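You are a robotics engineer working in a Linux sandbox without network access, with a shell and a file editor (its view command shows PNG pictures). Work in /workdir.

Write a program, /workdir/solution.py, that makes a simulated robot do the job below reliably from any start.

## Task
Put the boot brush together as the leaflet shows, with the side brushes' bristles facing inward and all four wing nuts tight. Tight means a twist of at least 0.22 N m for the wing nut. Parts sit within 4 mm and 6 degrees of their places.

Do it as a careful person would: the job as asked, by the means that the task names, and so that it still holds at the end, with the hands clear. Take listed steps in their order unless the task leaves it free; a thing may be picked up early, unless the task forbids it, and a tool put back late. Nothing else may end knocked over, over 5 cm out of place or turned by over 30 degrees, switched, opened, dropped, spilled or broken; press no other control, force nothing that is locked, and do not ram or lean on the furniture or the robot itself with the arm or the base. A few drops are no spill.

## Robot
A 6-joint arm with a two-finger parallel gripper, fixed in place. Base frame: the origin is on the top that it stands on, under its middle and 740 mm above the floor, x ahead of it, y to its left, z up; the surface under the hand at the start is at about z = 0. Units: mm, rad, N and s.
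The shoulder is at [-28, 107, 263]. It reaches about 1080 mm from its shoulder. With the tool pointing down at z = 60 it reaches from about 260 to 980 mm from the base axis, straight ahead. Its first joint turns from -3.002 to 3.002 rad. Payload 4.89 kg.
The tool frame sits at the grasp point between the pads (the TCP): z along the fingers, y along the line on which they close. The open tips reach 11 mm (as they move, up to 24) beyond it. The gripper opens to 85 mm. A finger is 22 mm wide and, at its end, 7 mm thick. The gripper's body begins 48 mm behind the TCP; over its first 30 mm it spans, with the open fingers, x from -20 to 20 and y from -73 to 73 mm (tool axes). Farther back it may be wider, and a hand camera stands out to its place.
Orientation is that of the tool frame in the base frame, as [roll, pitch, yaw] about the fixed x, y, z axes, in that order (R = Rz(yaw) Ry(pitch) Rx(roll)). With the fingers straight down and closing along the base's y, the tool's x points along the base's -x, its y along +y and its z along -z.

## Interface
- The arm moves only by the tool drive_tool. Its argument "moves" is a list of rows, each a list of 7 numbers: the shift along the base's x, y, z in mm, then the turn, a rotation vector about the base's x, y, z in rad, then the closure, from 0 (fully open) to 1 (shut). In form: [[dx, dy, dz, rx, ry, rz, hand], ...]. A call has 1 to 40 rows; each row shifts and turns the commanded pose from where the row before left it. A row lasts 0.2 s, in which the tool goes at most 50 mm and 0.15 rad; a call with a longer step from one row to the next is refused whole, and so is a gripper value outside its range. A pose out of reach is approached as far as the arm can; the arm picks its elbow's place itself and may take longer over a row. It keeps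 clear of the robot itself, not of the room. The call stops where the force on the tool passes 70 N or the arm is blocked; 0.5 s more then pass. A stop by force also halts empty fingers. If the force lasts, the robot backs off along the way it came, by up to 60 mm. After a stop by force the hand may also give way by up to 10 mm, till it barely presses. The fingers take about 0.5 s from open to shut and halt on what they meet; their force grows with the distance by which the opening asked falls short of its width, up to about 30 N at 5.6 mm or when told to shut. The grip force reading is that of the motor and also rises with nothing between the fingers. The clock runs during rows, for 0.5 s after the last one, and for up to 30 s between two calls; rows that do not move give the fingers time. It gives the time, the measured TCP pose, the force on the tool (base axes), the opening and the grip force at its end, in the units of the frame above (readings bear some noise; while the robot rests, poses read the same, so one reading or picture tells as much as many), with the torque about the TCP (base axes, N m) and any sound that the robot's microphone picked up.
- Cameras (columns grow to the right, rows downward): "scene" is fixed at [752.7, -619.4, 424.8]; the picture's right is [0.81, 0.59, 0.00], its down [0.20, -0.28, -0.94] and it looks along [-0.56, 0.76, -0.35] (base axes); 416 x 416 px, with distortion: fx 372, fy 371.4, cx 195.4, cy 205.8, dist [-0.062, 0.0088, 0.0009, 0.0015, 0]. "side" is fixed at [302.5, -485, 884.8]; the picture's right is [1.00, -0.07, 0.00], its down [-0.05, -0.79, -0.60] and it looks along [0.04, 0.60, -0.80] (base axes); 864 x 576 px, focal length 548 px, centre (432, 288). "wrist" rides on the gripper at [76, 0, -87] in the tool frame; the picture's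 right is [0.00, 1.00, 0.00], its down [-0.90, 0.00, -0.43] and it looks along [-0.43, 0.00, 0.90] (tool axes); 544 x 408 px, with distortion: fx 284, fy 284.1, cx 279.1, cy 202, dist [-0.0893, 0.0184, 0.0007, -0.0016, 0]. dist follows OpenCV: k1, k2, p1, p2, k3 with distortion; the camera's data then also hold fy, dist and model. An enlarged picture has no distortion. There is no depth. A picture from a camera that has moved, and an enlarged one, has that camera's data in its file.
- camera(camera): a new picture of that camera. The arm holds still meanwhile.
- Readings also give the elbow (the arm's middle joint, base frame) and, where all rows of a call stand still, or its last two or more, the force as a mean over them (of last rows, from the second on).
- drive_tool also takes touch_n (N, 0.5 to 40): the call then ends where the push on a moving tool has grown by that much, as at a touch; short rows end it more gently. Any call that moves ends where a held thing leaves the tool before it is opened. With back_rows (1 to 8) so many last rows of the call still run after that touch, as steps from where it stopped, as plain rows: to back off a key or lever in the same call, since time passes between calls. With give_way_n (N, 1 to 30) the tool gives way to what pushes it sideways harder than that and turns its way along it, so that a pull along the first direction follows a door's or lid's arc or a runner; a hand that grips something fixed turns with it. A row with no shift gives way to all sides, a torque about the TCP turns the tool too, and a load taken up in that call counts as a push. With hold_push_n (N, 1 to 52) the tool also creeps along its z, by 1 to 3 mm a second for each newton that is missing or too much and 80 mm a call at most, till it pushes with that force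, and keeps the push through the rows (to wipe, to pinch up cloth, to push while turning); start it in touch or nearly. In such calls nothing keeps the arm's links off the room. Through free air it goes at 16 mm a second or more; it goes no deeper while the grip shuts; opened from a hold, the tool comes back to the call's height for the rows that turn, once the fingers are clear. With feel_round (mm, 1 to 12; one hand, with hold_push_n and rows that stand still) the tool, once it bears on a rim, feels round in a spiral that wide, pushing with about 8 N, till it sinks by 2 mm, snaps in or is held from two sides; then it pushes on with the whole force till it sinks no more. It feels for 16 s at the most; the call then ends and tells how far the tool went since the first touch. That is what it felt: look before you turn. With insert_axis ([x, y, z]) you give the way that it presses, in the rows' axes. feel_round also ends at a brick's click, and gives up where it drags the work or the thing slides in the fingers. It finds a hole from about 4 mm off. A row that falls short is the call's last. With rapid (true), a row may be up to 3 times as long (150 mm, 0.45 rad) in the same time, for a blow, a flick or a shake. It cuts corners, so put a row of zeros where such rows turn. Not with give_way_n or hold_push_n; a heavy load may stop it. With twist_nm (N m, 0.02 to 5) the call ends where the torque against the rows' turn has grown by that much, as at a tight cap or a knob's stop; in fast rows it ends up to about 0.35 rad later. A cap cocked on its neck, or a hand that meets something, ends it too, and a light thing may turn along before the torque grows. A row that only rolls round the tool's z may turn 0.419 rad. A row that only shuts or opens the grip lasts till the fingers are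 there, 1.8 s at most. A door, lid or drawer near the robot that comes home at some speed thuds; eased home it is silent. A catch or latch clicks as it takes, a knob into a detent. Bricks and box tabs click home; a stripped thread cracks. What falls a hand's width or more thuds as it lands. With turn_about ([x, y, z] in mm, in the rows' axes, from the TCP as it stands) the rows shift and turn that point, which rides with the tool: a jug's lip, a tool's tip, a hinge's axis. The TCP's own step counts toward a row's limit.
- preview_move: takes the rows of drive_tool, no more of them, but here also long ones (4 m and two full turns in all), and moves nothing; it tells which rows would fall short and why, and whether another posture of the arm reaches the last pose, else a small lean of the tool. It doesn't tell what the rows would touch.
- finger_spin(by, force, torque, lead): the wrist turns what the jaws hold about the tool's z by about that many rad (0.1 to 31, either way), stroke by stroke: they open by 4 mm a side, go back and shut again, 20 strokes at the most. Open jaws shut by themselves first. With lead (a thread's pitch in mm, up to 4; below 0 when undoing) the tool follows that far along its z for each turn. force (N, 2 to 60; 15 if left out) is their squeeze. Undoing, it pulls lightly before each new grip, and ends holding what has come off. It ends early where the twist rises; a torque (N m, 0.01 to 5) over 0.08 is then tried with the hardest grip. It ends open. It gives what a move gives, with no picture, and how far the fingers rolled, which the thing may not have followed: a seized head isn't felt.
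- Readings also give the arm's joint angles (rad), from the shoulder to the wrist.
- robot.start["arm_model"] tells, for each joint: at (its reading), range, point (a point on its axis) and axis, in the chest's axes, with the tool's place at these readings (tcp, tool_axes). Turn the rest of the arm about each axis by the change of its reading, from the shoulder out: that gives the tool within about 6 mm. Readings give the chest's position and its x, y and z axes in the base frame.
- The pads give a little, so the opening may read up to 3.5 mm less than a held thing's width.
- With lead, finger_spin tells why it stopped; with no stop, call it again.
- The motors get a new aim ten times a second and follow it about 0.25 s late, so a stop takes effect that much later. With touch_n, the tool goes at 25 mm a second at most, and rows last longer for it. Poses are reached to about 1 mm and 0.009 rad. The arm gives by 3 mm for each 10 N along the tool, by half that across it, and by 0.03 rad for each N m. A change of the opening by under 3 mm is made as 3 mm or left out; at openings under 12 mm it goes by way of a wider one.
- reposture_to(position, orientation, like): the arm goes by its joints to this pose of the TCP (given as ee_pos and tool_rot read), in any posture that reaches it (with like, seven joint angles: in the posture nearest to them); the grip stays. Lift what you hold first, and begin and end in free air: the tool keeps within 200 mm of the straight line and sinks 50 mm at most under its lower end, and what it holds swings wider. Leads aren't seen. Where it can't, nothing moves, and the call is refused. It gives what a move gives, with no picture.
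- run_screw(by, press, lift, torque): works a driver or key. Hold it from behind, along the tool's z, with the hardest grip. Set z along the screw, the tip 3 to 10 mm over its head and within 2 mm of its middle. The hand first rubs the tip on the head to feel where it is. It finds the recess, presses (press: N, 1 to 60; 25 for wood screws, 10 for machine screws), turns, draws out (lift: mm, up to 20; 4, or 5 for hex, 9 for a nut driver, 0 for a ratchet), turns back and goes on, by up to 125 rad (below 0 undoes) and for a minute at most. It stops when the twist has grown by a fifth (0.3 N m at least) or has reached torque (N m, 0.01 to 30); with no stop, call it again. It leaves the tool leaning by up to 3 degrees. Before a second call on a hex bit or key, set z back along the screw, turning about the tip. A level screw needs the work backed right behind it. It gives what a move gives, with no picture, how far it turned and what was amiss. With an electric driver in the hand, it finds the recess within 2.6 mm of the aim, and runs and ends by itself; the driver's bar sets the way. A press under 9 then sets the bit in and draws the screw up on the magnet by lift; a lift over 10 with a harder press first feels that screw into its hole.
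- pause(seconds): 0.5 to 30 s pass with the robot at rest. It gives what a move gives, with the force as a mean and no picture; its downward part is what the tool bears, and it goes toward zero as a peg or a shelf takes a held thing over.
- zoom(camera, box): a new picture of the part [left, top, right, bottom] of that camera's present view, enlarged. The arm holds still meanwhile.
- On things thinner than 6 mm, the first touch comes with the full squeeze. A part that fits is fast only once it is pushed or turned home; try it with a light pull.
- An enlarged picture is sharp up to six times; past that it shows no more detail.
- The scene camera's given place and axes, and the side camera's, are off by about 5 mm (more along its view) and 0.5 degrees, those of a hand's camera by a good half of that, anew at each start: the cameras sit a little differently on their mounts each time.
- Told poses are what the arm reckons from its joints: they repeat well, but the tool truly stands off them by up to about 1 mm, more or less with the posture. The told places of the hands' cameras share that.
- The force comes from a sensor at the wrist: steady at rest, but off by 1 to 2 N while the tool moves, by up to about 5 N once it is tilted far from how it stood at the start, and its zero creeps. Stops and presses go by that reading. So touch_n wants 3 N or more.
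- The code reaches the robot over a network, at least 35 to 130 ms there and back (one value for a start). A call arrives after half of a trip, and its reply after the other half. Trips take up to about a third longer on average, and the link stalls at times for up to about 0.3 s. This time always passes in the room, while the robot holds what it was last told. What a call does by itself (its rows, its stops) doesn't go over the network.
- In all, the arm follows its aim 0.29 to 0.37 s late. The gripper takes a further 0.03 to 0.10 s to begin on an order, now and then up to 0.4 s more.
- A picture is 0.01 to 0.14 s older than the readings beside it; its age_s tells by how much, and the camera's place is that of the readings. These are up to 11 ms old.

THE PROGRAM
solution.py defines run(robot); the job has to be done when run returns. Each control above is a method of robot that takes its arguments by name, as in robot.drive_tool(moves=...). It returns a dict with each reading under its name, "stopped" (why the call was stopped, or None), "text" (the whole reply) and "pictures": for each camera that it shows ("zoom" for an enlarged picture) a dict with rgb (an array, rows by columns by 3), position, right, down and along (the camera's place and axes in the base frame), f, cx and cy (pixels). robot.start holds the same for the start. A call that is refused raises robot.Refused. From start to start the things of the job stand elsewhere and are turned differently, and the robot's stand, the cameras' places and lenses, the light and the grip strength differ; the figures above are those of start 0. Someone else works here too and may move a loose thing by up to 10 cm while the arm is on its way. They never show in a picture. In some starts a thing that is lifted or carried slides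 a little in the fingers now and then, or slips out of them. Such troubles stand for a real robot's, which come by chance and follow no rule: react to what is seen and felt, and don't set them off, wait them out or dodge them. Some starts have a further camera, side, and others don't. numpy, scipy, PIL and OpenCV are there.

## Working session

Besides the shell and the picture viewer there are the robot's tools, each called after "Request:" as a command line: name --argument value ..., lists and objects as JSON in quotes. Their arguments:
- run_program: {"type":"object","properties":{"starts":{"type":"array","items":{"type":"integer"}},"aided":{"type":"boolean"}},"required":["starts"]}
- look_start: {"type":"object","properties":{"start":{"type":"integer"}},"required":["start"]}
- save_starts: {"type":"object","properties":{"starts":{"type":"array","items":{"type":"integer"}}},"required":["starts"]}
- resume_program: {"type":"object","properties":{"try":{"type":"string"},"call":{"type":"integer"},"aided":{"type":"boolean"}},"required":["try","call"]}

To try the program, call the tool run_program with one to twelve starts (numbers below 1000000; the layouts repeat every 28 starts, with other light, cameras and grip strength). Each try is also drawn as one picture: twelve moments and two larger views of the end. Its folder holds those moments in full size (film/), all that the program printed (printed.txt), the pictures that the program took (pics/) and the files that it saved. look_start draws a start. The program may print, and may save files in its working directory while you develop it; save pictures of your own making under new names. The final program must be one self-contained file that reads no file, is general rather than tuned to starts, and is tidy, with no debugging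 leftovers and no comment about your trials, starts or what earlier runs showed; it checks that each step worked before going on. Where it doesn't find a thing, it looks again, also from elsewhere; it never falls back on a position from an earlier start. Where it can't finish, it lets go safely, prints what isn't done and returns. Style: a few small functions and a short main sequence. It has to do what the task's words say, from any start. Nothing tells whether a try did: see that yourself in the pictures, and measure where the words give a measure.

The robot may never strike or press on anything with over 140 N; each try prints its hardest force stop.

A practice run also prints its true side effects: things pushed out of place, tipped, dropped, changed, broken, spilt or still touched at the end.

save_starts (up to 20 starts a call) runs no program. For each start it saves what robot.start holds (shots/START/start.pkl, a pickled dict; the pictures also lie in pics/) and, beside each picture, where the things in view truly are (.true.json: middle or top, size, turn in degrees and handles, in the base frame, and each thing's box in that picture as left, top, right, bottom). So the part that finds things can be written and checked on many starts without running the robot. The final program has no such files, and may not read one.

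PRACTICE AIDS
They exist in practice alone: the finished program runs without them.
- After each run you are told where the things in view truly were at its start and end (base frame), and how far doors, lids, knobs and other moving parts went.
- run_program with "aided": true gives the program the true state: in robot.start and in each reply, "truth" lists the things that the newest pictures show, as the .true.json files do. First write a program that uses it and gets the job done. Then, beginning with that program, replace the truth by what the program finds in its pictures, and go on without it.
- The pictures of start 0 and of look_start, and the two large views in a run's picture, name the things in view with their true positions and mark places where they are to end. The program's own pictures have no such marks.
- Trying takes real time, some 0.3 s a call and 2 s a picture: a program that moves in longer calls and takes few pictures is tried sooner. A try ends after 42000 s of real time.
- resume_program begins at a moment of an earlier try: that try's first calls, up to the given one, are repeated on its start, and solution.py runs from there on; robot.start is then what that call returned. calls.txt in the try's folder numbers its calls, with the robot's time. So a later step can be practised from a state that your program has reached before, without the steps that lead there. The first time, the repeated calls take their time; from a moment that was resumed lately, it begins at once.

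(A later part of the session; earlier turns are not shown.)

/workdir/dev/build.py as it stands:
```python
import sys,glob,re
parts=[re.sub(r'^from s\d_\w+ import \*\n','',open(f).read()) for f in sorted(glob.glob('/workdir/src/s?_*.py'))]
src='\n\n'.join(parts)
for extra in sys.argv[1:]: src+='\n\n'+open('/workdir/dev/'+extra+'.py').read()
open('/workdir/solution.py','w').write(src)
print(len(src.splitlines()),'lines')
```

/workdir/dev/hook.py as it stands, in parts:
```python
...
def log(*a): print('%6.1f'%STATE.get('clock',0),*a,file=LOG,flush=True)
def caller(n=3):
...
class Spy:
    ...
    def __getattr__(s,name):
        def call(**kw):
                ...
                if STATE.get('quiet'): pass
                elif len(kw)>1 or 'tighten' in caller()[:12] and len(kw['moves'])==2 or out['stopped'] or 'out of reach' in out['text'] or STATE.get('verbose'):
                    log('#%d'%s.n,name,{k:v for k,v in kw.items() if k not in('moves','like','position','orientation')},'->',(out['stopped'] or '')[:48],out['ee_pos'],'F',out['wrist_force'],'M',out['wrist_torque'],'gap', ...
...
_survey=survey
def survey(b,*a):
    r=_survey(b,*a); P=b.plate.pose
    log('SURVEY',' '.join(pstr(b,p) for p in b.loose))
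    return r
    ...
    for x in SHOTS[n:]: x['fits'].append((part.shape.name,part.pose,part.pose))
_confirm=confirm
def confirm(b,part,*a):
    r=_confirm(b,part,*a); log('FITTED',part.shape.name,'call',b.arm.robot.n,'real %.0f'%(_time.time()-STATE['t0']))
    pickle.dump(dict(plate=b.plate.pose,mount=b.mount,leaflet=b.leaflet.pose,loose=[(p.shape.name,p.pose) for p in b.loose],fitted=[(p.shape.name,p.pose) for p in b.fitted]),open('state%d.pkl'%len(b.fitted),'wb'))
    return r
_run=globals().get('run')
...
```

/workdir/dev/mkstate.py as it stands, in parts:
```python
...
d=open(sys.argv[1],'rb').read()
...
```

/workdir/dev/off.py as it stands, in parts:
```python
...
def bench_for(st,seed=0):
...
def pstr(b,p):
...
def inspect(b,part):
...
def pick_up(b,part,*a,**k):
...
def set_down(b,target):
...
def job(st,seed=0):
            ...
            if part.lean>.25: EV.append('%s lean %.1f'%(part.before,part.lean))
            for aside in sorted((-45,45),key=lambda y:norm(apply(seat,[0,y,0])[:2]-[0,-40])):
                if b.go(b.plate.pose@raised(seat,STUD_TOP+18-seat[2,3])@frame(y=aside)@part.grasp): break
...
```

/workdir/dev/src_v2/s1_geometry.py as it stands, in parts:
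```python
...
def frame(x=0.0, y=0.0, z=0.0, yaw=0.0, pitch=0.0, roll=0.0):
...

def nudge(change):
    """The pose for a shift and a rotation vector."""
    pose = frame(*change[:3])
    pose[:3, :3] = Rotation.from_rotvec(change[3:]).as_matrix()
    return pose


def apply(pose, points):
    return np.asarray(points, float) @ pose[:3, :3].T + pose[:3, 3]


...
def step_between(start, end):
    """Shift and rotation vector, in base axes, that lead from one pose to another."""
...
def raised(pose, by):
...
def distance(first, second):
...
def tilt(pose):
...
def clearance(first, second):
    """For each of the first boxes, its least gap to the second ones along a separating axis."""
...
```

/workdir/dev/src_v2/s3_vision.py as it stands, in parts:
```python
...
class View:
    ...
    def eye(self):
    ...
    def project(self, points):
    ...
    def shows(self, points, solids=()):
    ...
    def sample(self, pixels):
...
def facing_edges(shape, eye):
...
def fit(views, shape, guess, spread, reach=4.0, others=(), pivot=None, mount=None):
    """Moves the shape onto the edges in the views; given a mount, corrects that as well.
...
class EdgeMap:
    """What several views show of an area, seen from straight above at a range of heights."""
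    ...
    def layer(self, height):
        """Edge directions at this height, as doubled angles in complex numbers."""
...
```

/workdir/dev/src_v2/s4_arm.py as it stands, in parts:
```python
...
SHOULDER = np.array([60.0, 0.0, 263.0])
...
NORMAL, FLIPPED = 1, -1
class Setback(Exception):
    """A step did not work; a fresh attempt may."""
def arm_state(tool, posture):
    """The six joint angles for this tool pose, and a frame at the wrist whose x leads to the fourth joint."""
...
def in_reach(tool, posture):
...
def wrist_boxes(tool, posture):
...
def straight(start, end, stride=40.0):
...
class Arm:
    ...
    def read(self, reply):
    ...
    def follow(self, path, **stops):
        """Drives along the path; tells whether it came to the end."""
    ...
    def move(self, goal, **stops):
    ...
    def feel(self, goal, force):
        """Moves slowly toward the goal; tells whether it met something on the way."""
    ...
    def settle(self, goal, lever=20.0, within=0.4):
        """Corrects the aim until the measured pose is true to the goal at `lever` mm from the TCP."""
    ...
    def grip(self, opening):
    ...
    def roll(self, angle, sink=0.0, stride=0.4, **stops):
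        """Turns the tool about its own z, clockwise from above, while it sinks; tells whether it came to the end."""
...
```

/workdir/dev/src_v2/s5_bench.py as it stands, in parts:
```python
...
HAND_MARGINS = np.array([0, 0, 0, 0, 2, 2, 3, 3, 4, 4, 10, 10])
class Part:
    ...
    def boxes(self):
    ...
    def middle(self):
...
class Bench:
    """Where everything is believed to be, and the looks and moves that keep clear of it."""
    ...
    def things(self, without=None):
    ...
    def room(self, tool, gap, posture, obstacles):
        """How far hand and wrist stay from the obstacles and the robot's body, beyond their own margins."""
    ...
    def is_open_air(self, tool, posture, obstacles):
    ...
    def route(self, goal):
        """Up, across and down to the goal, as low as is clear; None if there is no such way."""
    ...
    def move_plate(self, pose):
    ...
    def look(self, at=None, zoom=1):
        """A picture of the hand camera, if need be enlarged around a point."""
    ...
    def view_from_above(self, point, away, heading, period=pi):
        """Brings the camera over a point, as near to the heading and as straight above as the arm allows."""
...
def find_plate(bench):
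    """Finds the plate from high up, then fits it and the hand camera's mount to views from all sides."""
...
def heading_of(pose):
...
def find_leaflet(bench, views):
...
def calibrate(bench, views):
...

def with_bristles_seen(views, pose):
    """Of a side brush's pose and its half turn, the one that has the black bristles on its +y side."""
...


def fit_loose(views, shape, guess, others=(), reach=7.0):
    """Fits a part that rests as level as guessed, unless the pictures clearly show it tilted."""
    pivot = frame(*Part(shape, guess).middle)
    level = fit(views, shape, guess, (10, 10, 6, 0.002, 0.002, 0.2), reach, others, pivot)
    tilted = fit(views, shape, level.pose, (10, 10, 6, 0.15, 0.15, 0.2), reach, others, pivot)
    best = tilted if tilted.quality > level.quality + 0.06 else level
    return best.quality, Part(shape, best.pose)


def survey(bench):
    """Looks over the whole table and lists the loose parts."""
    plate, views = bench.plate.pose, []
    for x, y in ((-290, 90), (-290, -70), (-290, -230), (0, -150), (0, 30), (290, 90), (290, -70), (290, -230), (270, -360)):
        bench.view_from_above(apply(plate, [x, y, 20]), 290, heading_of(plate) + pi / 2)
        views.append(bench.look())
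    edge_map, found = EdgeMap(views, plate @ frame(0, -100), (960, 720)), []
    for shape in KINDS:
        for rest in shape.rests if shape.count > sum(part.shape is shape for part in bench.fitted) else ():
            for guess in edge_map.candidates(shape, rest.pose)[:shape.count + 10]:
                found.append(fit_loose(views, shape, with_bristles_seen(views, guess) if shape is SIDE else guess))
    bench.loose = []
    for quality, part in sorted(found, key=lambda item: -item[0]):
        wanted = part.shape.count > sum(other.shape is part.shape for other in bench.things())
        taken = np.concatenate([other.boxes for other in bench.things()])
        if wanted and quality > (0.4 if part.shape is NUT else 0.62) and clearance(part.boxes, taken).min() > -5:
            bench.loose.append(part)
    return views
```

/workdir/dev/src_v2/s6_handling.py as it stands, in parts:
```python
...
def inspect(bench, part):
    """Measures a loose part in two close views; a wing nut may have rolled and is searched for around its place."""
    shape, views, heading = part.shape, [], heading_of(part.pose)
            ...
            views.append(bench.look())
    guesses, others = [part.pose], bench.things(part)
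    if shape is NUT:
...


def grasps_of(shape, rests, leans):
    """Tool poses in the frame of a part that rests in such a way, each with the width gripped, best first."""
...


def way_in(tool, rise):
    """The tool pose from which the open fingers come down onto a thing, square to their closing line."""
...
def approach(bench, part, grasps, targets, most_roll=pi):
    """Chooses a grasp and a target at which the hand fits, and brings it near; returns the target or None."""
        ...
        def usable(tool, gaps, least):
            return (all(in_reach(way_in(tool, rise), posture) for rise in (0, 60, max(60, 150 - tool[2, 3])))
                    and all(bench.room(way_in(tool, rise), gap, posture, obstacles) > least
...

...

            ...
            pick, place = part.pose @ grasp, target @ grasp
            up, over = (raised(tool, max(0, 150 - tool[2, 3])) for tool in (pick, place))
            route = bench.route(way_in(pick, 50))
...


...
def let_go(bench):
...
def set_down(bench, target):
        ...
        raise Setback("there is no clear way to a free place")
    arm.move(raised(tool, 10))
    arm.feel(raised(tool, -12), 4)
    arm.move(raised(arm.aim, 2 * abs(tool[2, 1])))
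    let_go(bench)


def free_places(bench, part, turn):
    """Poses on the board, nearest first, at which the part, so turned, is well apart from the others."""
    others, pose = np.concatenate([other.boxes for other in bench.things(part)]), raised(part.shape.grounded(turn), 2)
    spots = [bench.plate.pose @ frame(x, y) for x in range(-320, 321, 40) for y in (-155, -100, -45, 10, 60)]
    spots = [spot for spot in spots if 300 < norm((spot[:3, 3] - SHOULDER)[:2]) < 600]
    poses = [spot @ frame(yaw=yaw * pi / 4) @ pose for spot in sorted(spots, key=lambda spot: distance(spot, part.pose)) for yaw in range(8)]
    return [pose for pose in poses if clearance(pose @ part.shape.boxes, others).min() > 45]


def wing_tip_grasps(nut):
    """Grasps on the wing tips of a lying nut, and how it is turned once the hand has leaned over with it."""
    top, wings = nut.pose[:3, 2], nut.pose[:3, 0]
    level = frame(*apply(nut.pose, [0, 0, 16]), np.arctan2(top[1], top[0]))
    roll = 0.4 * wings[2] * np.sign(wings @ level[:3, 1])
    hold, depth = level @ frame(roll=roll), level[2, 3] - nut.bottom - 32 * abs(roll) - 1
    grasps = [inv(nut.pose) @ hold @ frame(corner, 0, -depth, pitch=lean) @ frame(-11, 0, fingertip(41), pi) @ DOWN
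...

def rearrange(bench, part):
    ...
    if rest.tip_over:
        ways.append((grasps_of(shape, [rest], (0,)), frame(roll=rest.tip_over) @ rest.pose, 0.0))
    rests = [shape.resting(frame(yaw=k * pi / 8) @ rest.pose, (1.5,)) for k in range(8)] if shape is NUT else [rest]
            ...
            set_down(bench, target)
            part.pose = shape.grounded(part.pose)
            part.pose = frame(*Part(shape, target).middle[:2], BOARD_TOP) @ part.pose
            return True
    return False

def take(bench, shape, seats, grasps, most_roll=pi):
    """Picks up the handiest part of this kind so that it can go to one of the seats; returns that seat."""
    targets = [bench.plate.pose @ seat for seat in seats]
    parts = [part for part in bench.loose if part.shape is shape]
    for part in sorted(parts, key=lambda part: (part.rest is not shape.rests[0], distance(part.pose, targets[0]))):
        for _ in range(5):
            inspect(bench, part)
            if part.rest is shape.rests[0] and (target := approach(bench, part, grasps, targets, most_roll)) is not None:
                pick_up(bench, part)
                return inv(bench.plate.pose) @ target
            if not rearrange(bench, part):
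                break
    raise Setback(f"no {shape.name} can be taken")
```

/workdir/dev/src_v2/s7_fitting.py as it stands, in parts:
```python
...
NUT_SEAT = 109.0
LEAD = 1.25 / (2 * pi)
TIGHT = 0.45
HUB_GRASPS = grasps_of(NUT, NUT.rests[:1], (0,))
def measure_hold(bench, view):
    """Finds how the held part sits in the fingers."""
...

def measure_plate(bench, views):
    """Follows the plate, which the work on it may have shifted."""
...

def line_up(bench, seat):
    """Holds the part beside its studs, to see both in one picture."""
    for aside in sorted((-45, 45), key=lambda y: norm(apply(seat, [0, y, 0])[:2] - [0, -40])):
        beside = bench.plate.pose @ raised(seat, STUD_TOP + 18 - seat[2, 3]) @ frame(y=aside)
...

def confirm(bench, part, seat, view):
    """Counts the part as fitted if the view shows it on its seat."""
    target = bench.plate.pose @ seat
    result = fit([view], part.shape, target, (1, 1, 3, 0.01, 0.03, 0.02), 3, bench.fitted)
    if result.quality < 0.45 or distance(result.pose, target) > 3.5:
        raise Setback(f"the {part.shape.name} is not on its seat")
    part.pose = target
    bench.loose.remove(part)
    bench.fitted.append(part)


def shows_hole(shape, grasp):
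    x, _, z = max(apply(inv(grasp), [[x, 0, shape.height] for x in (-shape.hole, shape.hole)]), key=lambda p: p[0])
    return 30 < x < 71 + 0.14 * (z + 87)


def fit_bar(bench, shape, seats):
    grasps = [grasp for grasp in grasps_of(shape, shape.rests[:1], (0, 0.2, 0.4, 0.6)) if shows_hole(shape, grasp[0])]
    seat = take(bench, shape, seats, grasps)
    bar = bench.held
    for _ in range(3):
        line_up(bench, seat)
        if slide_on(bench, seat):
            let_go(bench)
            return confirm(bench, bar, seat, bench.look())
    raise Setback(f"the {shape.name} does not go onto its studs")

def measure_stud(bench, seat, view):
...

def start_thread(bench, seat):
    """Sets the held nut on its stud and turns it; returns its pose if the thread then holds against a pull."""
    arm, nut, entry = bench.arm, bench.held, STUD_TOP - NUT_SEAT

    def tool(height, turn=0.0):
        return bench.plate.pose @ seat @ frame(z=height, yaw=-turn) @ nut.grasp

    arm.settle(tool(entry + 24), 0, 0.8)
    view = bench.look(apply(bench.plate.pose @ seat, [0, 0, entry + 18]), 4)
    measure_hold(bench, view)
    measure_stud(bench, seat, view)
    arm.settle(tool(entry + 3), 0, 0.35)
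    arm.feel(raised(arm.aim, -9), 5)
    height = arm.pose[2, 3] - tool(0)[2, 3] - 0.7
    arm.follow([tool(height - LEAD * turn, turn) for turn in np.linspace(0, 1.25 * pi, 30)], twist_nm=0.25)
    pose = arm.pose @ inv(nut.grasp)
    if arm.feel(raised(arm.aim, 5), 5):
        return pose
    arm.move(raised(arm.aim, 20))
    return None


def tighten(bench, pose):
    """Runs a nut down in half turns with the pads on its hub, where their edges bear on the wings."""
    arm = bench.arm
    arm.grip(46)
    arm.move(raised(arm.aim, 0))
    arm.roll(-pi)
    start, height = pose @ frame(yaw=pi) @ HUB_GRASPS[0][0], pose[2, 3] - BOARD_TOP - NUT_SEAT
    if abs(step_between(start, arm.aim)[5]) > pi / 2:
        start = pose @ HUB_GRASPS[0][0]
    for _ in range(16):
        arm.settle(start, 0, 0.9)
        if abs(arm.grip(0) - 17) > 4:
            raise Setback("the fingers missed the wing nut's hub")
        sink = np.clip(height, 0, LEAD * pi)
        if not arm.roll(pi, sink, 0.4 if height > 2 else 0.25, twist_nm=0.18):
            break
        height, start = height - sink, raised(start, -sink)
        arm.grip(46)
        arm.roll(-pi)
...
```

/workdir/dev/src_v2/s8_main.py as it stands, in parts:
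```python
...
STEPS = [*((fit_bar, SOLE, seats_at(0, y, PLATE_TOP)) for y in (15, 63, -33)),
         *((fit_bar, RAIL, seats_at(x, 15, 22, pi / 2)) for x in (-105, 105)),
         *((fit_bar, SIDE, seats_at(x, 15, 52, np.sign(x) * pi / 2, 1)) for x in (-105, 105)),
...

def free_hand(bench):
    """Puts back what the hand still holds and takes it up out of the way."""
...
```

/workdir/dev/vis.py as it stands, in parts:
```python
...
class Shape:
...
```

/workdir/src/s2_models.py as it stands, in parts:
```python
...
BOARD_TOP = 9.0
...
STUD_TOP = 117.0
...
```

```bash
cd /workdir; cat > dev/ed.py <<'E'
def sub(p,a,b):
    p='/workdir/src/'+p; s=open(p).read(); assert s.count(a)==1,(p,a,s.count(a)); open(p,'w').write(s.replace(a,b))
def between(p,a,b,new):
    p='/workdir/src/'+p; s=open(p).read(); i=s.index(a); j=s.index(b,i) if b else len(s); open(p,'w').write(s[:i]+new+s[j:])
def append(p,new): open('/workdir/src/'+p,'a').write(new)
G,M,V,A,B,H,F,R='s1_geometry.py s2_models.py s3_vision.py s4_arm.py s5_bench.py s6_handling.py s7_fitting.py s8_main.py'.split()
E
cd dev; python3 - <<'E'
from ed import *
between(G,'def nudge','def apply','''def nudge(change):
    """The pose for a shift and a rotation vector, or one for each row of them."""
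    change = np.array(change, float)
    pose = np.tile(np.eye(4), (*change.shape[:-1], 1, 1))
    pose[..., :3, 3], pose[..., :3, :3] = change[..., :3], Rotation.from_rotvec(change[..., 3:]).as_matrix()
    return pose


''')
append(V,'''

class EdgeVolume:
    """An edge map's layers as one block, emptied inside the known boxes, to find things at any height and slope."""

    def __init__(self, edge_map, known):
        self.area, self.random = edge_map.area, np.random.default_rng(0)
        self.field = np.pad(np.array([edge_map.layer(height) for height in range(0, 171, 3)], np.complex64).T, 1)
        self.cell = np.array([edge_map.cell, edge_map.cell, 3])
        self.origin = [edge_map.x[0, 0], edge_map.y[0, 0], 0] - self.cell
        cells = np.argwhere(abs(self.field) > 0.15)
        for planes in map(faces, inv(self.area) @ known):
            inside = ((self.origin + cells * self.cell) @ planes[:, :3].T + planes[:, 3] < 2).all(1)
            self.field[tuple(cells[inside].T)] = 0
        self.clear = np.argwhere(abs(self.field) > 0.5)

    def score(self, poses, points, tangents):
        turns = poses[..., :3, :3].swapaxes(-1, -2)
        cells = ((points @ turns + poses[..., None, :3, 3] - self.origin) / self.cell + 0.5).astype(int)
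        values = self.field[tuple(np.moveaxis(cells.clip(0, np.array(self.field.shape) - 1), -1, 0))]
        return -(values * (tangents @ turns @ [1, -1j, 0]) ** 2).real.mean(-1)

    def trials(self, points, tangents, count):
        """Random poses, each of which lays one of the points along a clear edge."""
        cells, which = self.random.choice(self.clear, count), self.random.integers(len(points), size=count)
        yaws = np.angle(-self.field[tuple(cells.T)]) / 2 - np.angle(tangents[which] @ [1, 1j, 0]) + pi * (np.arange(count) % 2)
        poses = nudge(np.outer(yaws, np.eye(6)[5])) @ nudge(self.random.normal(size=(count, 6)) * [0, 0, 0, 0.3, 0.2, 0.03])
        poses[:, :3, 3] = self.origin + cells * self.cell - (poses[:, :3, :3] @ points[which, :, None])[..., 0]
        return poses

    def candidates(self, shape, rest):
        """Distinct poses, best first: the best of many trials climb in ever smaller steps."""
        edges = facing_edges(shape, apply(inv(rest), [0, 0, 1e5]))
        edges = edges[::len(edges) // 70 + 1]
        rest = frame(*-apply(rest, edges[:, :3]).mean(0)) @ rest
        model = apply(rest, edges[:, :3]), edges[:, 3:6] @ rest[:3, :3].T
        length, width, _ = np.ptp(model[0], axis=0)
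        batches = (self.trials(*model, 30000) for _ in range(10))
        poses = np.concatenate([batch[np.argsort(-self.score(batch, *model))[:150]] for batch in batches])
        for scale in np.geomspace(1, 0.2, 12):
            steps = self.random.normal(size=(30, 6)) * (self.random.random((30, 6)) < 0.35)
            steps = nudge([np.zeros(6), *steps * scale * [length / 8, 3, 7, 10 / width, 25 / length, 8 / length]])
            scores = self.score(poses[:, None] @ steps, *model)
            poses = poses @ steps[scores.argmax(1)]
        best = []
        for pose in poses[np.argsort(-scores.max(1))]:
            if all(distance(pose, other) > length / 4 for other in best):
                best.append(pose)
        return [self.area @ pose @ rest for pose in best]
''')
between(B,'def with_bristles_seen','def fit_loose','''def with_bristles_seen(views, shape, pose):
    """Of a pose and its twin, the one that has the bristles where the pictures are black."""
    def brightness(pose):
        points = apply(pose @ shape.boxes[-1], list(product(np.linspace(-0.8, 0.8, 7), repeat=3)))
        return np.concatenate([[0], *(view.sample(view.project(points)[None])[0].sum(1)[view.shows(points)] for view in views)]).mean()
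    return min((pose, pose @ shape.twin), key=brightness)


''')
between(B,'def fit_loose',None,'''def fit_loose(views, shape, guess, others=(), reach=7.0):
    """Fits a part with the slope that was guessed, unless the pictures clearly show another."""
    pivot = frame(*Part(shape, guess).middle)
    level = fit(views, shape, guess, (10, 10, 6, 0.002, 0.002, 0.2), reach, others, pivot)
    tilted = fit(views, shape, level.pose, (10, 10, 6, 0.15, 0.15, 0.2), reach, others, pivot)
    best = tilted if tilted.quality > level.quality + 0.06 else level
    return best.quality, Part(shape, with_bristles_seen(views, shape, best.pose))


def overlap(bench, part):
    """How deep the part would lie in the table, the plate or another part."""
    others = [other.boxes[:1] if other is bench.plate else other.boxes for other in bench.things(part)]
    return max(-part.bottom, -clearance(part.boxes, np.concatenate(others)).min())


def list_loose(bench, found):
    """Keeps the best fits, as many of each kind as there are, that leave room for one another."""
    bench.loose = []
    for quality, part in sorted(found, key=lambda item: -item[0]):
        wanted = part.shape.count > sum(other.shape is part.shape for other in bench.things())
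        if wanted and quality > (0.4 if part.shape is NUT else 0.55) and overlap(bench, part) < 6:
            bench.loose.append(part)


def measure_plate(bench, views):
    """Follows the plate, which the work on it may have shifted."""
    others = [part for part in (bench.held, *bench.fitted) if part]
    result = max((fit(views, PLATE, bench.plate.pose, (shift, shift, 0.2, 0.0005, 0.0005, shift / 300), 1.7 * shift, others)
                  for shift in (1.5, 4, 8)), key=lambda f: f.quality)
    if result.quality < 0.4:
        raise Setback("the plate has moved")
    bench.move_plate(result.pose)


def survey(bench, lost=None):
    """Looks over the whole table and lists the loose parts; one of the lost kind may lie anyhow, also on the work."""
    plate, views, found = bench.plate.pose, [], []
    spots = [(x, y, 290) for x, y in ((-290, 90), (-290, -70), (-290, -230), (0, -150), (0, 30),
                                      (290, 90), (290, -70), (290, -230), (270, -360))]
    for x, y, away in spots + ([(130, -70, 210), (130, 70, 210), (-130, 70, 210), (-130, -70, 210)] if lost else []):
        bench.view_from_above(apply(plate, [x, y, 20]), away, heading_of(plate) + pi / 2)
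        views.append(bench.look())
    measure_plate(bench, views)
    edge_map = EdgeMap(views, plate @ frame(0, -100), (960, 720))
    for shape in KINDS:
        if shape.count > sum(part.shape is shape for part in bench.fitted):
            for rest in shape.rests if shape is NUT else shape.rests[:1]:
                found += [fit_loose(views, shape, guess, bench.fitted)
                          for guess in edge_map.candidates(shape, rest.pose)[:shape.count + 10]]
    list_loose(bench, found)
    if lost:
        known = [part for part in bench.things() if part.shape is not lost or part in bench.fitted]
        volume = EdgeVolume(EdgeMap(views, plate @ frame(0, -100, -BOARD_TOP), (960, 720)), np.concatenate([part.boxes for part in known]))
        list_loose(bench, found + [fit_loose(views, lost, guess, bench.fitted, 4)
                                   for rest in lost.rests for guess in volume.candidates(lost, rest.pose)[:15]])
    return views
''')
between(F,'def measure_plate','def line_up','')
between(H,'    guesses, others = [part.pose]','def grasps_of','''    guesses = [part.pose]
    if shape is NUT:
        edge_map = EdgeMap(views, frame(*part.middle[:2], part.bottom + 3), (100, 100), 1.0)
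        guesses += [raised(guess, -3) for rest in shape.rests for guess in edge_map.candidates(shape, rest.pose)[:3]]
    else:
        guesses += [frame(*part.middle[:2], part.bottom, heading + turn) @ rest.pose for rest in shape.rests for turn in (0, pi)]
    before = part.pose
    for _, found in sorted((fit_loose(views, shape, guess, bench.things(part), 4) for guess in guesses), key=lambda item: -item[0]):
        part.pose = found.pose
        if _ > (0.45 if shape is NUT else 0.55) and overlap(bench, part) < 8:
            return
    part.pose = before
    raise Setback(f"the {shape.name} is no longer where it was")


''')
E
cd ..; sed -i 's/for _, found in sorted((fit_loose/for quality, found in sorted((fit_loose/; s/if _ > (0.45/if quality > (0.45/' src/s6_handling.py; python3 dev/build.py; cat dev/sv.py
```

```text
1181 lines
from dv import *
import glob
def shots(run):
    S=pickle.load(open(sorted(glob.glob(f'/workdir/runs/{run}*'),key=len)[0]+'/shots.pkl','rb'))
    for x in S: x['pic']['rgb']=cv2.imdecode(x['pic']['rgb'],1)[...,::-1].copy()
    return S
K={k.name:k for k in (*KINDS,PLATE,LEAFLET)}
def view(x): return View(x['pic'],x['pose'],x['gap'],x['mount'])
if __name__=='__main__':
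    S=shots(sys.argv[1]); ids=[int(i) for i in sys.argv[2:]] or range(len(S))
    mont([draw(view(S[i]),[(K[n],p) for n,p,g in S[i]['fits']]) for i in ids],'/workdir/dev/m.png',3 if len(ids)<10 else 4,w=544 if len(ids)<10 else 440,labels=['%d %s'%(i,S[i]['tag'][5:28]) for i in ids])
```

```bash
cd /workdir/dev; python3 - <<'E'
from ed import *
between(H,'    guesses = [part.pose]','    before = part.pose','''    size, cell = (100, 1.0) if shape is NUT else (340, 2.0)
    edge_map = EdgeMap(views, frame(*part.middle[:2], part.bottom + 3), (size, size), cell)
    guesses = [part.pose, *(raised(guess, -3) for rest in shape.rests for guess in edge_map.candidates(shape, rest.pose)[:3])]
''')
sub(H,'"""Measures a loose part in two close views; a wing nut may have rolled and is searched for around its place."""','"""Measures a loose part in two close views; it may have rolled or tipped, and is searched for around its place."""')
sub(H,'''    arm.move(raised(tool, 10))
    arm.feel(raised(tool, -12), 4)
''','''    arm.feel(raised(tool, -12), 4)
''')
between(H,'def free_places','def wing_tip','''def free_places(bench, part, turn):
    """Poses on the board, nearest first, at which the part, so turned, is well apart from the others.

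    The scraper may also stand across a top bar, where the hand has room to lie level.
    """
    others, pose = np.concatenate([other.boxes for other in bench.things(part)]), raised(part.shape.grounded(turn), 2)
    spots = [bench.plate.pose @ frame(x, y) for x in range(-320, 321, 40) for y in (-155, -100, -45, 10, 60)]
    spots = [spot for spot in spots if 300 < norm((spot[:3, 3] - SHOULDER)[:2]) < 600]
    poses = [spot @ frame(yaw=yaw * pi / 4) @ pose for spot in sorted(spots, key=lambda spot: distance(spot, part.pose)) for yaw in range(8)]
    perches = [bar.pose @ frame(z=TOP.height, yaw=yaw) @ pose for bar in bench.fitted for yaw in (pi / 2, -pi / 2)
               if bar.shape is TOP and part.shape is SCRAPER]
    return [pose for pose in poses if clearance(pose @ part.shape.boxes, others).min() > 45] + perches


''')
sub(H,'ways.append((grasps_of(shape, [rest], (0,)),','ways.append((grasps_of(shape, [rest], (0, 0.4, -0.4, 0.8, -0.8)),')
sub(H,'''            part.pose = shape.grounded(part.pose)
            part.pose = frame(*Part(shape, target).middle[:2], BOARD_TOP) @ part.pose
''','''            placed = Part(shape, target)
            part.pose = frame(*placed.middle[:2], placed.bottom - 2) @ shape.grounded(part.pose)
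''')
between(H,'def take(',None,'''def take(bench, shape, seats, grasps, most_roll=pi):
    """Picks up a part of this kind so that it can go to one of the seats; returns that seat.

    One that lies on the work comes first, then those that stand upright, then the nearest.
    """
    def rank(part):
        in_the_way = (abs(apply(inv(bench.plate.pose), part.middle)[:2]) < (150, 105)).all()
        return not in_the_way, part.rest is not shape.rests[0], distance(part.pose, targets[0])

    targets = [bench.plate.pose @ seat for seat in seats]
    for part in sorted((part for part in bench.loose if part.shape is shape), key=rank):
        for _ in range(6):
            inspect(bench, part)
            if part.rest is shape.rests[0] and (target := approach(bench, part, grasps, targets, most_roll)) is not None:
                pick_up(bench, part)
                return inv(bench.plate.pose) @ target
            if not rearrange(bench, part):
                break
    raise Setback(f"no {shape.name} can be taken")
''')
sub(F,'key=lambda y: norm(apply(seat, [0, y, 0])[:2] - [0, -40])):','key=lambda y: -norm(apply(seat, [0, y, 0])[:2] - [0, 90])):')
sub(F,'"""Holds the part beside its studs, to see both in one picture."""','"""Holds the part beside its studs, if possible outside the work, to see both in one picture."""')
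between(F,'def confirm(','def shows_hole','''def confirm(bench, part, seat, view):
    """Counts the part as fitted if the view shows it on its seat."""
    target = bench.plate.pose @ seat
    result = fit([view], part.shape, target, (1, 1, 3, 0.01, 0.03, 0.02), 3, bench.fitted)
    if result.quality < 0.45 or distance(result.pose, target) > 3.5:
        raise Setback(f"the {part.shape.name} is not on its seat")
    count_fitted(bench, part, seat)


def count_fitted(bench, part, seat):
    part.pose = bench.plate.pose @ seat
    bench.loose.remove(part)
    bench.fitted.append(part)


def already_on(bench, shape, seats, rise):
    """A loose part that is on the studs, no more than `rise` above one of the seats, and that seat."""
    holes = np.array([[-shape.hole, 0, 0], [shape.hole, 0, 0]])
    for part, seat in product(bench.loose, seats):
        offset = inv(bench.plate.pose @ seat) @ part.pose
        if part.shape is shape and tilt(offset) < 0.25 and (abs(apply(offset, holes) - holes) < (3, 3, rise)).all():
            return part, seat
    return None


''')
sub(F,'''def fit_bar(bench, shape, seats):
''','''def fit_bar(bench, shape, seats):
    if found := already_on(bench, shape, seats, 3):
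        return count_fitted(bench, *found)
''')
between(F,'def start_thread',None,'''def start_thread(bench, seat):
    """Sets the held nut on its stud and turns it; lets go of it if the thread then holds against a pull."""
    arm, nut, entry = bench.arm, bench.held, STUD_TOP - NUT_SEAT

    def tool(height, turn=0.0):
        return bench.plate.pose @ seat @ frame(z=height, yaw=-turn) @ nut.grasp

    arm.settle(tool(entry + 24), 0, 0.8)
    view = bench.look(apply(bench.plate.pose @ seat, [0, 0, entry + 18]), 4)
    measure_hold(bench, view)
    measure_stud(bench, seat, view)
    arm.settle(tool(entry + 3), 0, 0.35)
    arm.feel(raised(arm.aim, -9), 5)
    height = arm.pose[2, 3] - tool(0)[2, 3] - 0.7
    arm.follow([tool(height - LEAD * turn, turn) for turn in np.linspace(0, 1.25 * pi, 30)], twist_nm=0.25)
    nut.pose = arm.pose @ inv(nut.grasp)
    if arm.feel(raised(arm.aim, 5), 5):
        bench.held = None
        arm.grip(46)
        arm.roll(-pi)
    else:
        arm.move(raised(arm.aim, 20))


def run_down(bench, nut):
    """Turns a nut in half turns, with the pads on its hub, until the twist rises; returns the grasp."""
    arm = bench.arm
    grasp = min((grasp for grasp, _ in HUB_GRASPS), key=lambda grasp: abs(step_between(nut.pose @ grasp, arm.aim)[5]))
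    for _ in range(16):
        arm.settle(nut.pose @ grasp, 0, 0.9)
        if abs(arm.grip(0) - 17) > 4:
            raise Setback("the fingers missed the wing nut's hub")
        height, turn = nut.pose[2, 3] - BOARD_TOP - NUT_SEAT, 1.2 - arm_state(arm.aim, arm.posture)[0][5]
        sink = np.clip(height, 0, LEAD * turn)
        if not arm.roll(turn, sink, 0.4 if height > 2 else 0.25, twist_nm=0.18):
            return grasp
        nut.pose = nut.pose @ frame(z=-sink, yaw=pi - turn)
        arm.grip(46)
        arm.roll(-pi)
    raise Setback("the wing nut turns without end")


def tighten(bench, nut, grasp):
    """Twists on in small steps, with the pads' edges against the wings, until two readings in a row say tight."""
    arm, twists = bench.arm, [0.0]
    while len(twists) < 25 and min(twists[-2:]) < TIGHT:
        arm.roll(0.07, stride=0.04)
        twists.append(arm.twist)
    nut.pose = arm.pose @ frame(yaw=-0.36) @ inv(grasp)
    arm.roll(-0.1)
    arm.grip(46)
    arm.move(raised(arm.aim, 30))
    if min(twists[-2:]) < TIGHT:
        raise Setback("the wing nut does not come tight")


def fit_nut(bench, shape, seats):
    if found := already_on(bench, shape, seats, 12):
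        nut, seat = found
        inspect(bench, nut)
        if approach(bench, nut, HUB_GRASPS, [nut.pose], 0.14) is None or bench.arm.feel(raised(nut.pose @ nut.grasp, 2), 5):
            raise Setback("the wing nut on the stud cannot be gripped")
    else:
        seat, nut = take(bench, shape, seats, HUB_GRASPS, -2.38), bench.held
        for _ in range(4):
            if bench.held:
                line_up(bench, seat)
                start_thread(bench, seat)
        if bench.held:
            raise Setback("the thread does not catch")
    nut.pose = frame(*(bench.plate.pose @ seat)[:2, 3], nut.pose[2, 3], heading_of(nut.pose))
    tighten(bench, nut, run_down(bench, nut))
    seat = frame(*seat[:3, 3], heading_of(inv(bench.plate.pose) @ nut.pose))
    confirm(bench, nut, seat, bench.look(apply(bench.plate.pose @ seat, [0, 0, 10]), 3))
''')
between(R,'def free_hand',None,'''def put_back(bench):
    """Sets the held part down on a free place, or else on whatever lies below it."""
    arm, part = bench.arm, bench.held
    arm.feel(raised(arm.aim, max(0, 185 - arm.aim[2, 3])), 25)
    obstacles = bench.obstacles(part)
    for target in free_places(bench, part, part.rest.pose):
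        tool = target @ part.grasp
        if in_reach(tool, arm.posture) and bench.room(tool, part.width + 5, arm.posture, obstacles) > 0 and bench.route(raised(tool, 45)):
            return set_down(bench, target)
    arm.feel(raised(arm.aim, -arm.aim[2, 3]), 4)
    let_go(bench)


def free_hand(bench):
    """Puts back what the hand still holds and takes it up out of the way."""
    arm = bench.arm
    if bench.held and arm.grip(0) > 2.5:
        put_back(bench)
    if bench.held:
        bench.loose.remove(bench.held)
    bench.held = None
    arm.grip(np.clip(arm.gap + 5, 20, 85))
    arm.feel(way_in(arm.aim, np.clip(190 - arm.aim[2, 3], 0, 50)), 20)
    arm.feel(raised(arm.aim, max(0, 190 - arm.aim[2, 3])), 20)


def persist(bench, attempts, action):
    """Calls the action with the number of setbacks so far until it has none; tells whether it came to that."""
    for setbacks in range(attempts):
        try:
            action(setbacks)
            return True
        except (Setback, bench.arm.robot.Refused) as trouble:
            print(f"Setback: {trouble}")
    return False


def get_bearings(bench):
    views = find_plate(bench)
    calibrate(bench, views)
    find_leaflet(bench, views + survey(bench))


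def do_step(bench, setbacks):
    step, shape, seats = STEPS[len(bench.fitted)]
    if setbacks:
        free_hand(bench)
        survey(bench, shape)
    step(bench, shape, seats)


def assemble(bench):
    while len(bench.fitted) < len(STEPS) and persist(bench, 7, lambda setbacks: do_step(bench, setbacks)):
        pass


def run(robot):
    bench = Bench(robot)
    if persist(bench, 3, lambda setbacks: get_bearings(bench)):
        assemble(bench)
    persist(bench, 3, lambda setbacks: free_hand(bench))
    missing = [shape.name for _, shape, _ in STEPS[len(bench.fitted):]]
    print(f"Not done; still to be fitted: {', '.join(missing)}." if missing else "The boot brush is assembled.")
''')
E
python3 - <<'E'
p='hook.py'; s=open(p).read()
s=s.replace("_confirm=confirm\ndef confirm(b,part,*a):\n    r=_confirm(b,part,*a)","_confirm=count_fitted\ndef count_fitted(b,part,*a):\n    r=_confirm(b,part,*a)")
s=s.replace("""    r=_survey(b,*a); P=b.plate.pose
    log('SURVEY',' '.join(pstr(b,p) for p in b.loose))""","""    n=len(SHOTS); t=_time.process_time(); TRUTH.clear(); r=_survey(b,*a); P=b.plate.pose
    log('SURVEY shots %d cpu %.0f'%(n,_time.process_time()-t),' '.join(pstr(b,p) for p in b.loose if not a or p.shape is a[0]))
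    if a and TRUTH: log('  TRUTH',' '.join('(%d,%d,%.1f|%d|%d)'%(*apply(inv(P),t['centre'])[:2].round(),t['foot_top_z'][0]-9,t['yaw']-np.degrees(heading_of(P)),t['tilt']) for t in TRUTH.values() if t['name']==a[0].name))
    for x in SHOTS[n:]: x['fits']+=[(p.shape.name,p.pose,p.pose) for p in b.loose]
    dump(b,'survey%d.pkl'%n)""")
s=s.replace("""    pickle.dump(dict(plate=b.plate.pose,mount=b.mount,leaflet=b.leaflet.pose,loose=[(p.shape.name,p.pose) for p in b.loose],fitted=[(p.shape.name,p.pose) for p in b.fitted]),open('state%d.pkl'%len(b.fitted),'wb'))
    return r""","""    dump(b,'state%d.pkl'%len(b.fitted))
    return r
def dump(b,name):
    pickle.dump(dict(call=b.arm.robot.n,plate=b.plate.pose,mount=b.mount,leaflet=b.leaflet and b.leaflet.pose,loose=[(p.shape.name,p.pose) for p in b.loose],fitted=[(p.shape.name,p.pose) for p in b.fitted]),open(name,'wb'))
_rearrange=rearrange
def rearrange(b,part):
    was=pstr(b,part); r=_rearrange(b,part); log('REARRANGE',was,r,'gap',part.__dict__.get('width'),'->',pstr(b,part)); return r""")
s=s.replace("elif len(kw)>1 or 'tighten' in caller()[:12] and len(kw['moves'])==2 or","elif len(kw)>1 and name!='reposture_to' and 'run_down' not in caller() or 'tighten' in caller()[:12] and len(kw['moves'])==2 and out['wrist_torque'][2]>.4 or")
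open(p,'w').write(s)
E
cat > e13.py <<'E'
RNG={}; DROPPED=set()
_line_up=line_up
def line_up(b,seat):
    rng=RNG.setdefault(0,np.random.default_rng(int(abs(b.arm.robot.start['ee_pos'][0])*10)+SEED)); k=len(b.fitted)
    if k not in DROPPED:
        DROPPED.add(k)
        if rng.random()<P_DROP:
            for aside in sorted((-45,45),key=lambda y:-norm(apply(seat,[0,y,0])[:2]-[0,90])):
                path=b.route(b.plate.pose@raised(seat,STUD_TOP+18-seat[2,3])@frame(y=aside)@b.held.grasp)
                if path: break
            path=path+straight(path[-1],b.plate.pose@raised(seat,STUD_TOP+18-seat[2,3])@b.held.grasp,15)[:2]
            b.arm.run(path[:max(1,len(path)-rng.integers(0,8))])
            b.held.pose=b.arm.pose@inv(b.held.grasp); log('DROP',pstr(b,b.held),'call',b.arm.robot.n)
            b.arm.grip(b.arm.gap+25); b.arm.grip(0)
            raise Setback('dropped')
    _line_up(b,seat)
P_DROP=0.5; SEED=0
E
cd ..; python3 dev/build.py; cd dev; sed -i 's/for aside in sorted((-45,45),key=lambda y:norm(apply(seat,\[0,y,0\])\[:2\]-\[0,-40\]))/for aside in sorted((-45,45),key=lambda y:-norm(apply(seat,[0,y,0])[:2]-[0,90]))/' off.py; python3 off.py 5 17 6 | cut -c1-300
```

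```text
1234 lines
5 8s flips 2 sole(-245,-162|0|0) lean 0.6; FAIL no sole brush can be taken: ['sole(0,-148|0|0)']; wing(-179,-101|-169|89) l0.1>wing(-282,-47|145|0); wing(-347,-76|122|89) l0.2>wing(-322,-47|145|0); wing(-296,-227|-89|89) l0.2>wing(-282,-47|145|0); wing(-394,-66|91|89) l0.6>wing(-320,-34|0|89); wing(
17 6s flips 2 FAIL no line up: ['spac(190,30|0|0)']; FAIL no line up: ['side(271,32|180|0)']; wing(-172,-89|-61|89) l0.2>wing(-203,-45|79|0); wing(-287,-60|-6|89) l0.2>wing(-283,-45|79|0); wing(-329,-217|-146|89) l0.6>wing(-291,-45|90|89); wing(-286,-45|90|89) l0.2>wing(-283,-45|100|0); wing(-365,-7
6 3s flips 1 sole(0,-148|0|0) lean 0.6; sole(-245,-162|0|0) lean 0.4; wing(-246,-113|2|89) l0.2>wing(-242,-47|145|0); wing(-315,-76|-95|89) l0.2>wing(-282,-102|145|0); wing(-376,-106|-148|89) l0.2>wing(-322,-102|124|0)
```

```bash
cd /workdir/dev; cat > d1.py <<'E'
from off import *
b=bench_for(17)
for step,shape,seats in STEPS[:4]:
    part=min([p for p in b.loose if p.shape is shape],key=lambda p:distance(p.pose,b.plate.pose@seats[0])); part.pose=b.plate.pose@seats[0]; b.loose.remove(part); b.fitted.append(part)
step,shape,seats=STEPS[4]
for post in (1,-1):
  b.arm.robot.post=b.arm.posture=post; b.held=None
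  seat=take(b,shape,seats,[g for g in grasps_of(shape,shape.rests[:1],(0,.2,.4,.6)) if shows_hole(shape,g[0])])
  part=b.held; ob=b.obstacles(part)
  for aside in (-45,0,45):
    t=b.plate.pose@raised(seat,STUD_TOP+18-seat[2,3])@frame(y=aside)@part.grasp
    bx=np.concatenate([t@hand_boxes(0),wrist_boxes(t,b.arm.posture)])
    print(b.arm.posture,aside,in_reach(t,b.arm.posture),b.is_open_air(t,b.arm.posture,ob),arm_state(t,b.arm.posture)[0],(clearance(bx,ob)-HAND_MARGINS).round(), b.route(t) is not None)
E
python3 d1.py
```

```text
1 -45 True True [-0.3  0.2  2.   2.2  1.6 -1.1] [ 42.  42.  57.  57.  74.  74. 109. 109. 138. 140. 226. 253.] True
1 0 True True [-0.2  0.2  2.1  2.3  1.6 -1. ] [ 42.  42.  57.  57.  74.  74. 109. 109. 138. 140. 226. 253.] True
1 45 True True [-0.2  0.1  2.2  2.3  1.6 -1. ] [ 42.  42.  57.  57.  74.  74. 109. 109. 138. 140. 226. 253.] True
-1 -45 True True [-0.3  0.6  1.4 -1.1 -1.6  2.1] [ 42.  42.  57.  57.  74.  74. 109. 109. 138. 140. 226. 195.] False
-1 0 True True [-0.2  0.6  1.5 -1.1 -1.6  2.1] [ 42.  42.  57.  57.  74.  74. 109. 109. 138. 140. 226. 190.] False
-1 45 True True [-0.2  0.5  1.6 -1.  -1.6  2.2] [ 42.  42.  57.  57.  74.  74. 109. 109. 138. 140. 226. 185.] False
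```

```bash
cd /workdir/dev; python3 - <<'E'
from ed import *
sub(H,'max(60, 150 - tool[2, 3])','max(60, 200 - tool[2, 3])')
sub(H,'max(0, 150 - tool[2, 3])','max(0, 190 - tool[2, 3])')
E
cd ..; python3 dev/build.py; cd dev;  (python3 off.py $(seq 0 2 27) > o1.txt 2>&1 &  python3 off.py $(seq 1 2 27) > o2.txt 2>&1; wait); sort -n o1.txt o2.txt | grep -o "^[0-9]* \|FAIL[^;]*\|Error.*" | tr '\n' ' '; cd ..; python3 dev/build.py hook
```

```text
1234 lines
0  1  2  3  4  5  FAIL no sole brush can be taken: ['sole(0,-148|0|0)'] 6  7  8  9  10  11  12  13  14  15  16  17  FAIL no wing nut can be taken: ['wing(-320,-45|0|0)'] 18  19  20  21  22  23  24  25  26  27  1305 lines
```

```bash
cd /workdir/dev; cat > d1.py <<'E'
from off import *
for x,y,a in [(329,230,-45),(364,194,-45),(470,88,-45),(395,-70,-90),(345,-70,-90)]:
    P=frame(x,y,9,np.radians(a)); print(x,y,a)
    for v in (60,10,-45,-100,-155):
        row=''
        for u in range(-360,361,40):
            s=P@frame(u,v)
            ok=[all(any(in_reach(s@frame(z=h,yaw=yaw)@DOWN,p) for yaw in (0,pi)) for h in (30,190)) for p in (1,-1)]
            row+='.NFB'[ok[0]+2*ok[1]]
        print('   ',row)
E
python3 d1.py
```

```text
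329 230 -45
    NBBBBBBBBBBBBBBBBNN
    BBBBBBBBBBBBBBBBBBN
    BBBBBFFBBBBBBBBBBBB
    BBBFFFFFFFFFFBBBBBB
    BBFFFFFFFFFFFFBBBBB
364 194 -45
    BBBBBBBBBBBBBBBNNNN
    BBBBBBBBBBBBBBBBBNN
    BBBBFFBBBBBBBBBBBBN
    BBFFFFFFFFFBBBBBBBB
    FFFFFFFFFFFFFBBBBBB
470 88 -45
    BBBBBBBBBBBBNNNNNNN
    BBBBBBBBBBBBBNNNNNN
    FFBBBBBBBBBBBBNNNNN
    FFFFFFFFBBBBBBBNNNN
    FFFFFFFFFBBBBBBBNNN
395 -70 -90
    BBBBBBBBBBBBBBBBNNN
    BBBBBBBBBBBBBBBBBNN
    BBBBBBBFFBBBBBBBBBB
    BBBFFFFFFFFFBBBBBBB
    FBFFFFFFFFFFFFBBBBB
345 -70 -90
    BBBBBBBBBBBBBBBBBNN
    BBBBBBBBBBBBBBBBBBN
    BBBBFFFFFFFFBBBBBBB
    FBFFFFFFFFFFFBBBBBB
    FFFFFF....FFFFBBBBB
```

```bash
cd /workdir/dev; python3 - <<'E'
from ed import *
between(H,'def free_places','def wing_tip','''def is_handy(spot):
    """Whether the hand can come down onto this spot in both of the wrist's postures."""
    return all(any(in_reach(spot @ frame(z=height, yaw=yaw) @ DOWN, posture) for yaw in (0, pi))
               for height, posture in product((30, 190), (NORMAL, FLIPPED)))


def free_places(bench, part, turn):
    """Poses on the board, handy and near ones first, at which the part, so turned, is well apart from the others.

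    The scraper may also stand across a top bar, where the hand has room to lie level.
    """
    others, pose = np.concatenate([other.boxes for other in bench.things(part)]), raised(part.shape.grounded(turn), 2)
    spots = sorted((bench.plate.pose @ frame(x, y) for x in range(-320, 321, 40) for y in (-155, -100, -45, 10, 60)),
                   key=lambda spot: (not is_handy(spot), distance(spot, part.pose)))
    poses = [spot @ frame(yaw=yaw * pi / 4) @ pose for spot in spots for yaw in range(8)]
    perches = [bar.pose @ frame(z=TOP.height, yaw=yaw) @ pose for bar in bench.fitted for yaw in (pi / 2, -pi / 2)
               if bar.shape is TOP and part.shape is SCRAPER]
    return [pose for pose in poses if clearance(pose @ part.shape.boxes, others).min() > 45] + perches


''')
E
cd ..; python3 dev/build.py; cd dev;  python3 off.py 17 22 8 | cut -c1-600; cd ..; python3 dev/build.py hook
```

```text
1240 lines
17 6s flips 6 wing(-172,-89|-61|89) l0.2>wing(-203,-45|79|0); wing(-287,-60|-6|89) l0.0>wing(-288,-37|44|89); wing(-281,-44|44|89) l0.2>wing(-283,-45|79|0); wing(-329,-217|-146|89) l0.9>wing(-280,-56|180|89); wing(-280,-51|180|89) l0.2>wing(-283,-45|100|0); wing(-365,-73|29|89) l0.2>wing(-322,8|145|0)
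22 4s flips 3 sole(0,-147|0|0) lean 0.6; sole(-245,-162|0|0) lean 0.6; wing(-358,-100|91|89) l0.2>wing(-322,-102|145|0); wing(-299,-209|173|89) l0.4>wing(-322,-102|145|0); wing(-395,-162|74|89) l0.6>wing(-328,-92|44|89); wing(-321,-99|44|89) l0.4>wing(-322,-102|124|0)
8 5s flips 1 wing(-174,-60|-5|89) l0.4>wing(-202,8|145|0); wing(-246,-78|-133|89) l0.2>wing(-242,-47|124|0); wing(-352,-68|27|89) l0.2>wing(-322,-47|145|0); wing(-328,-235|124|89) l0.2>wing(-320,-158|169|0)
1311 lines
```

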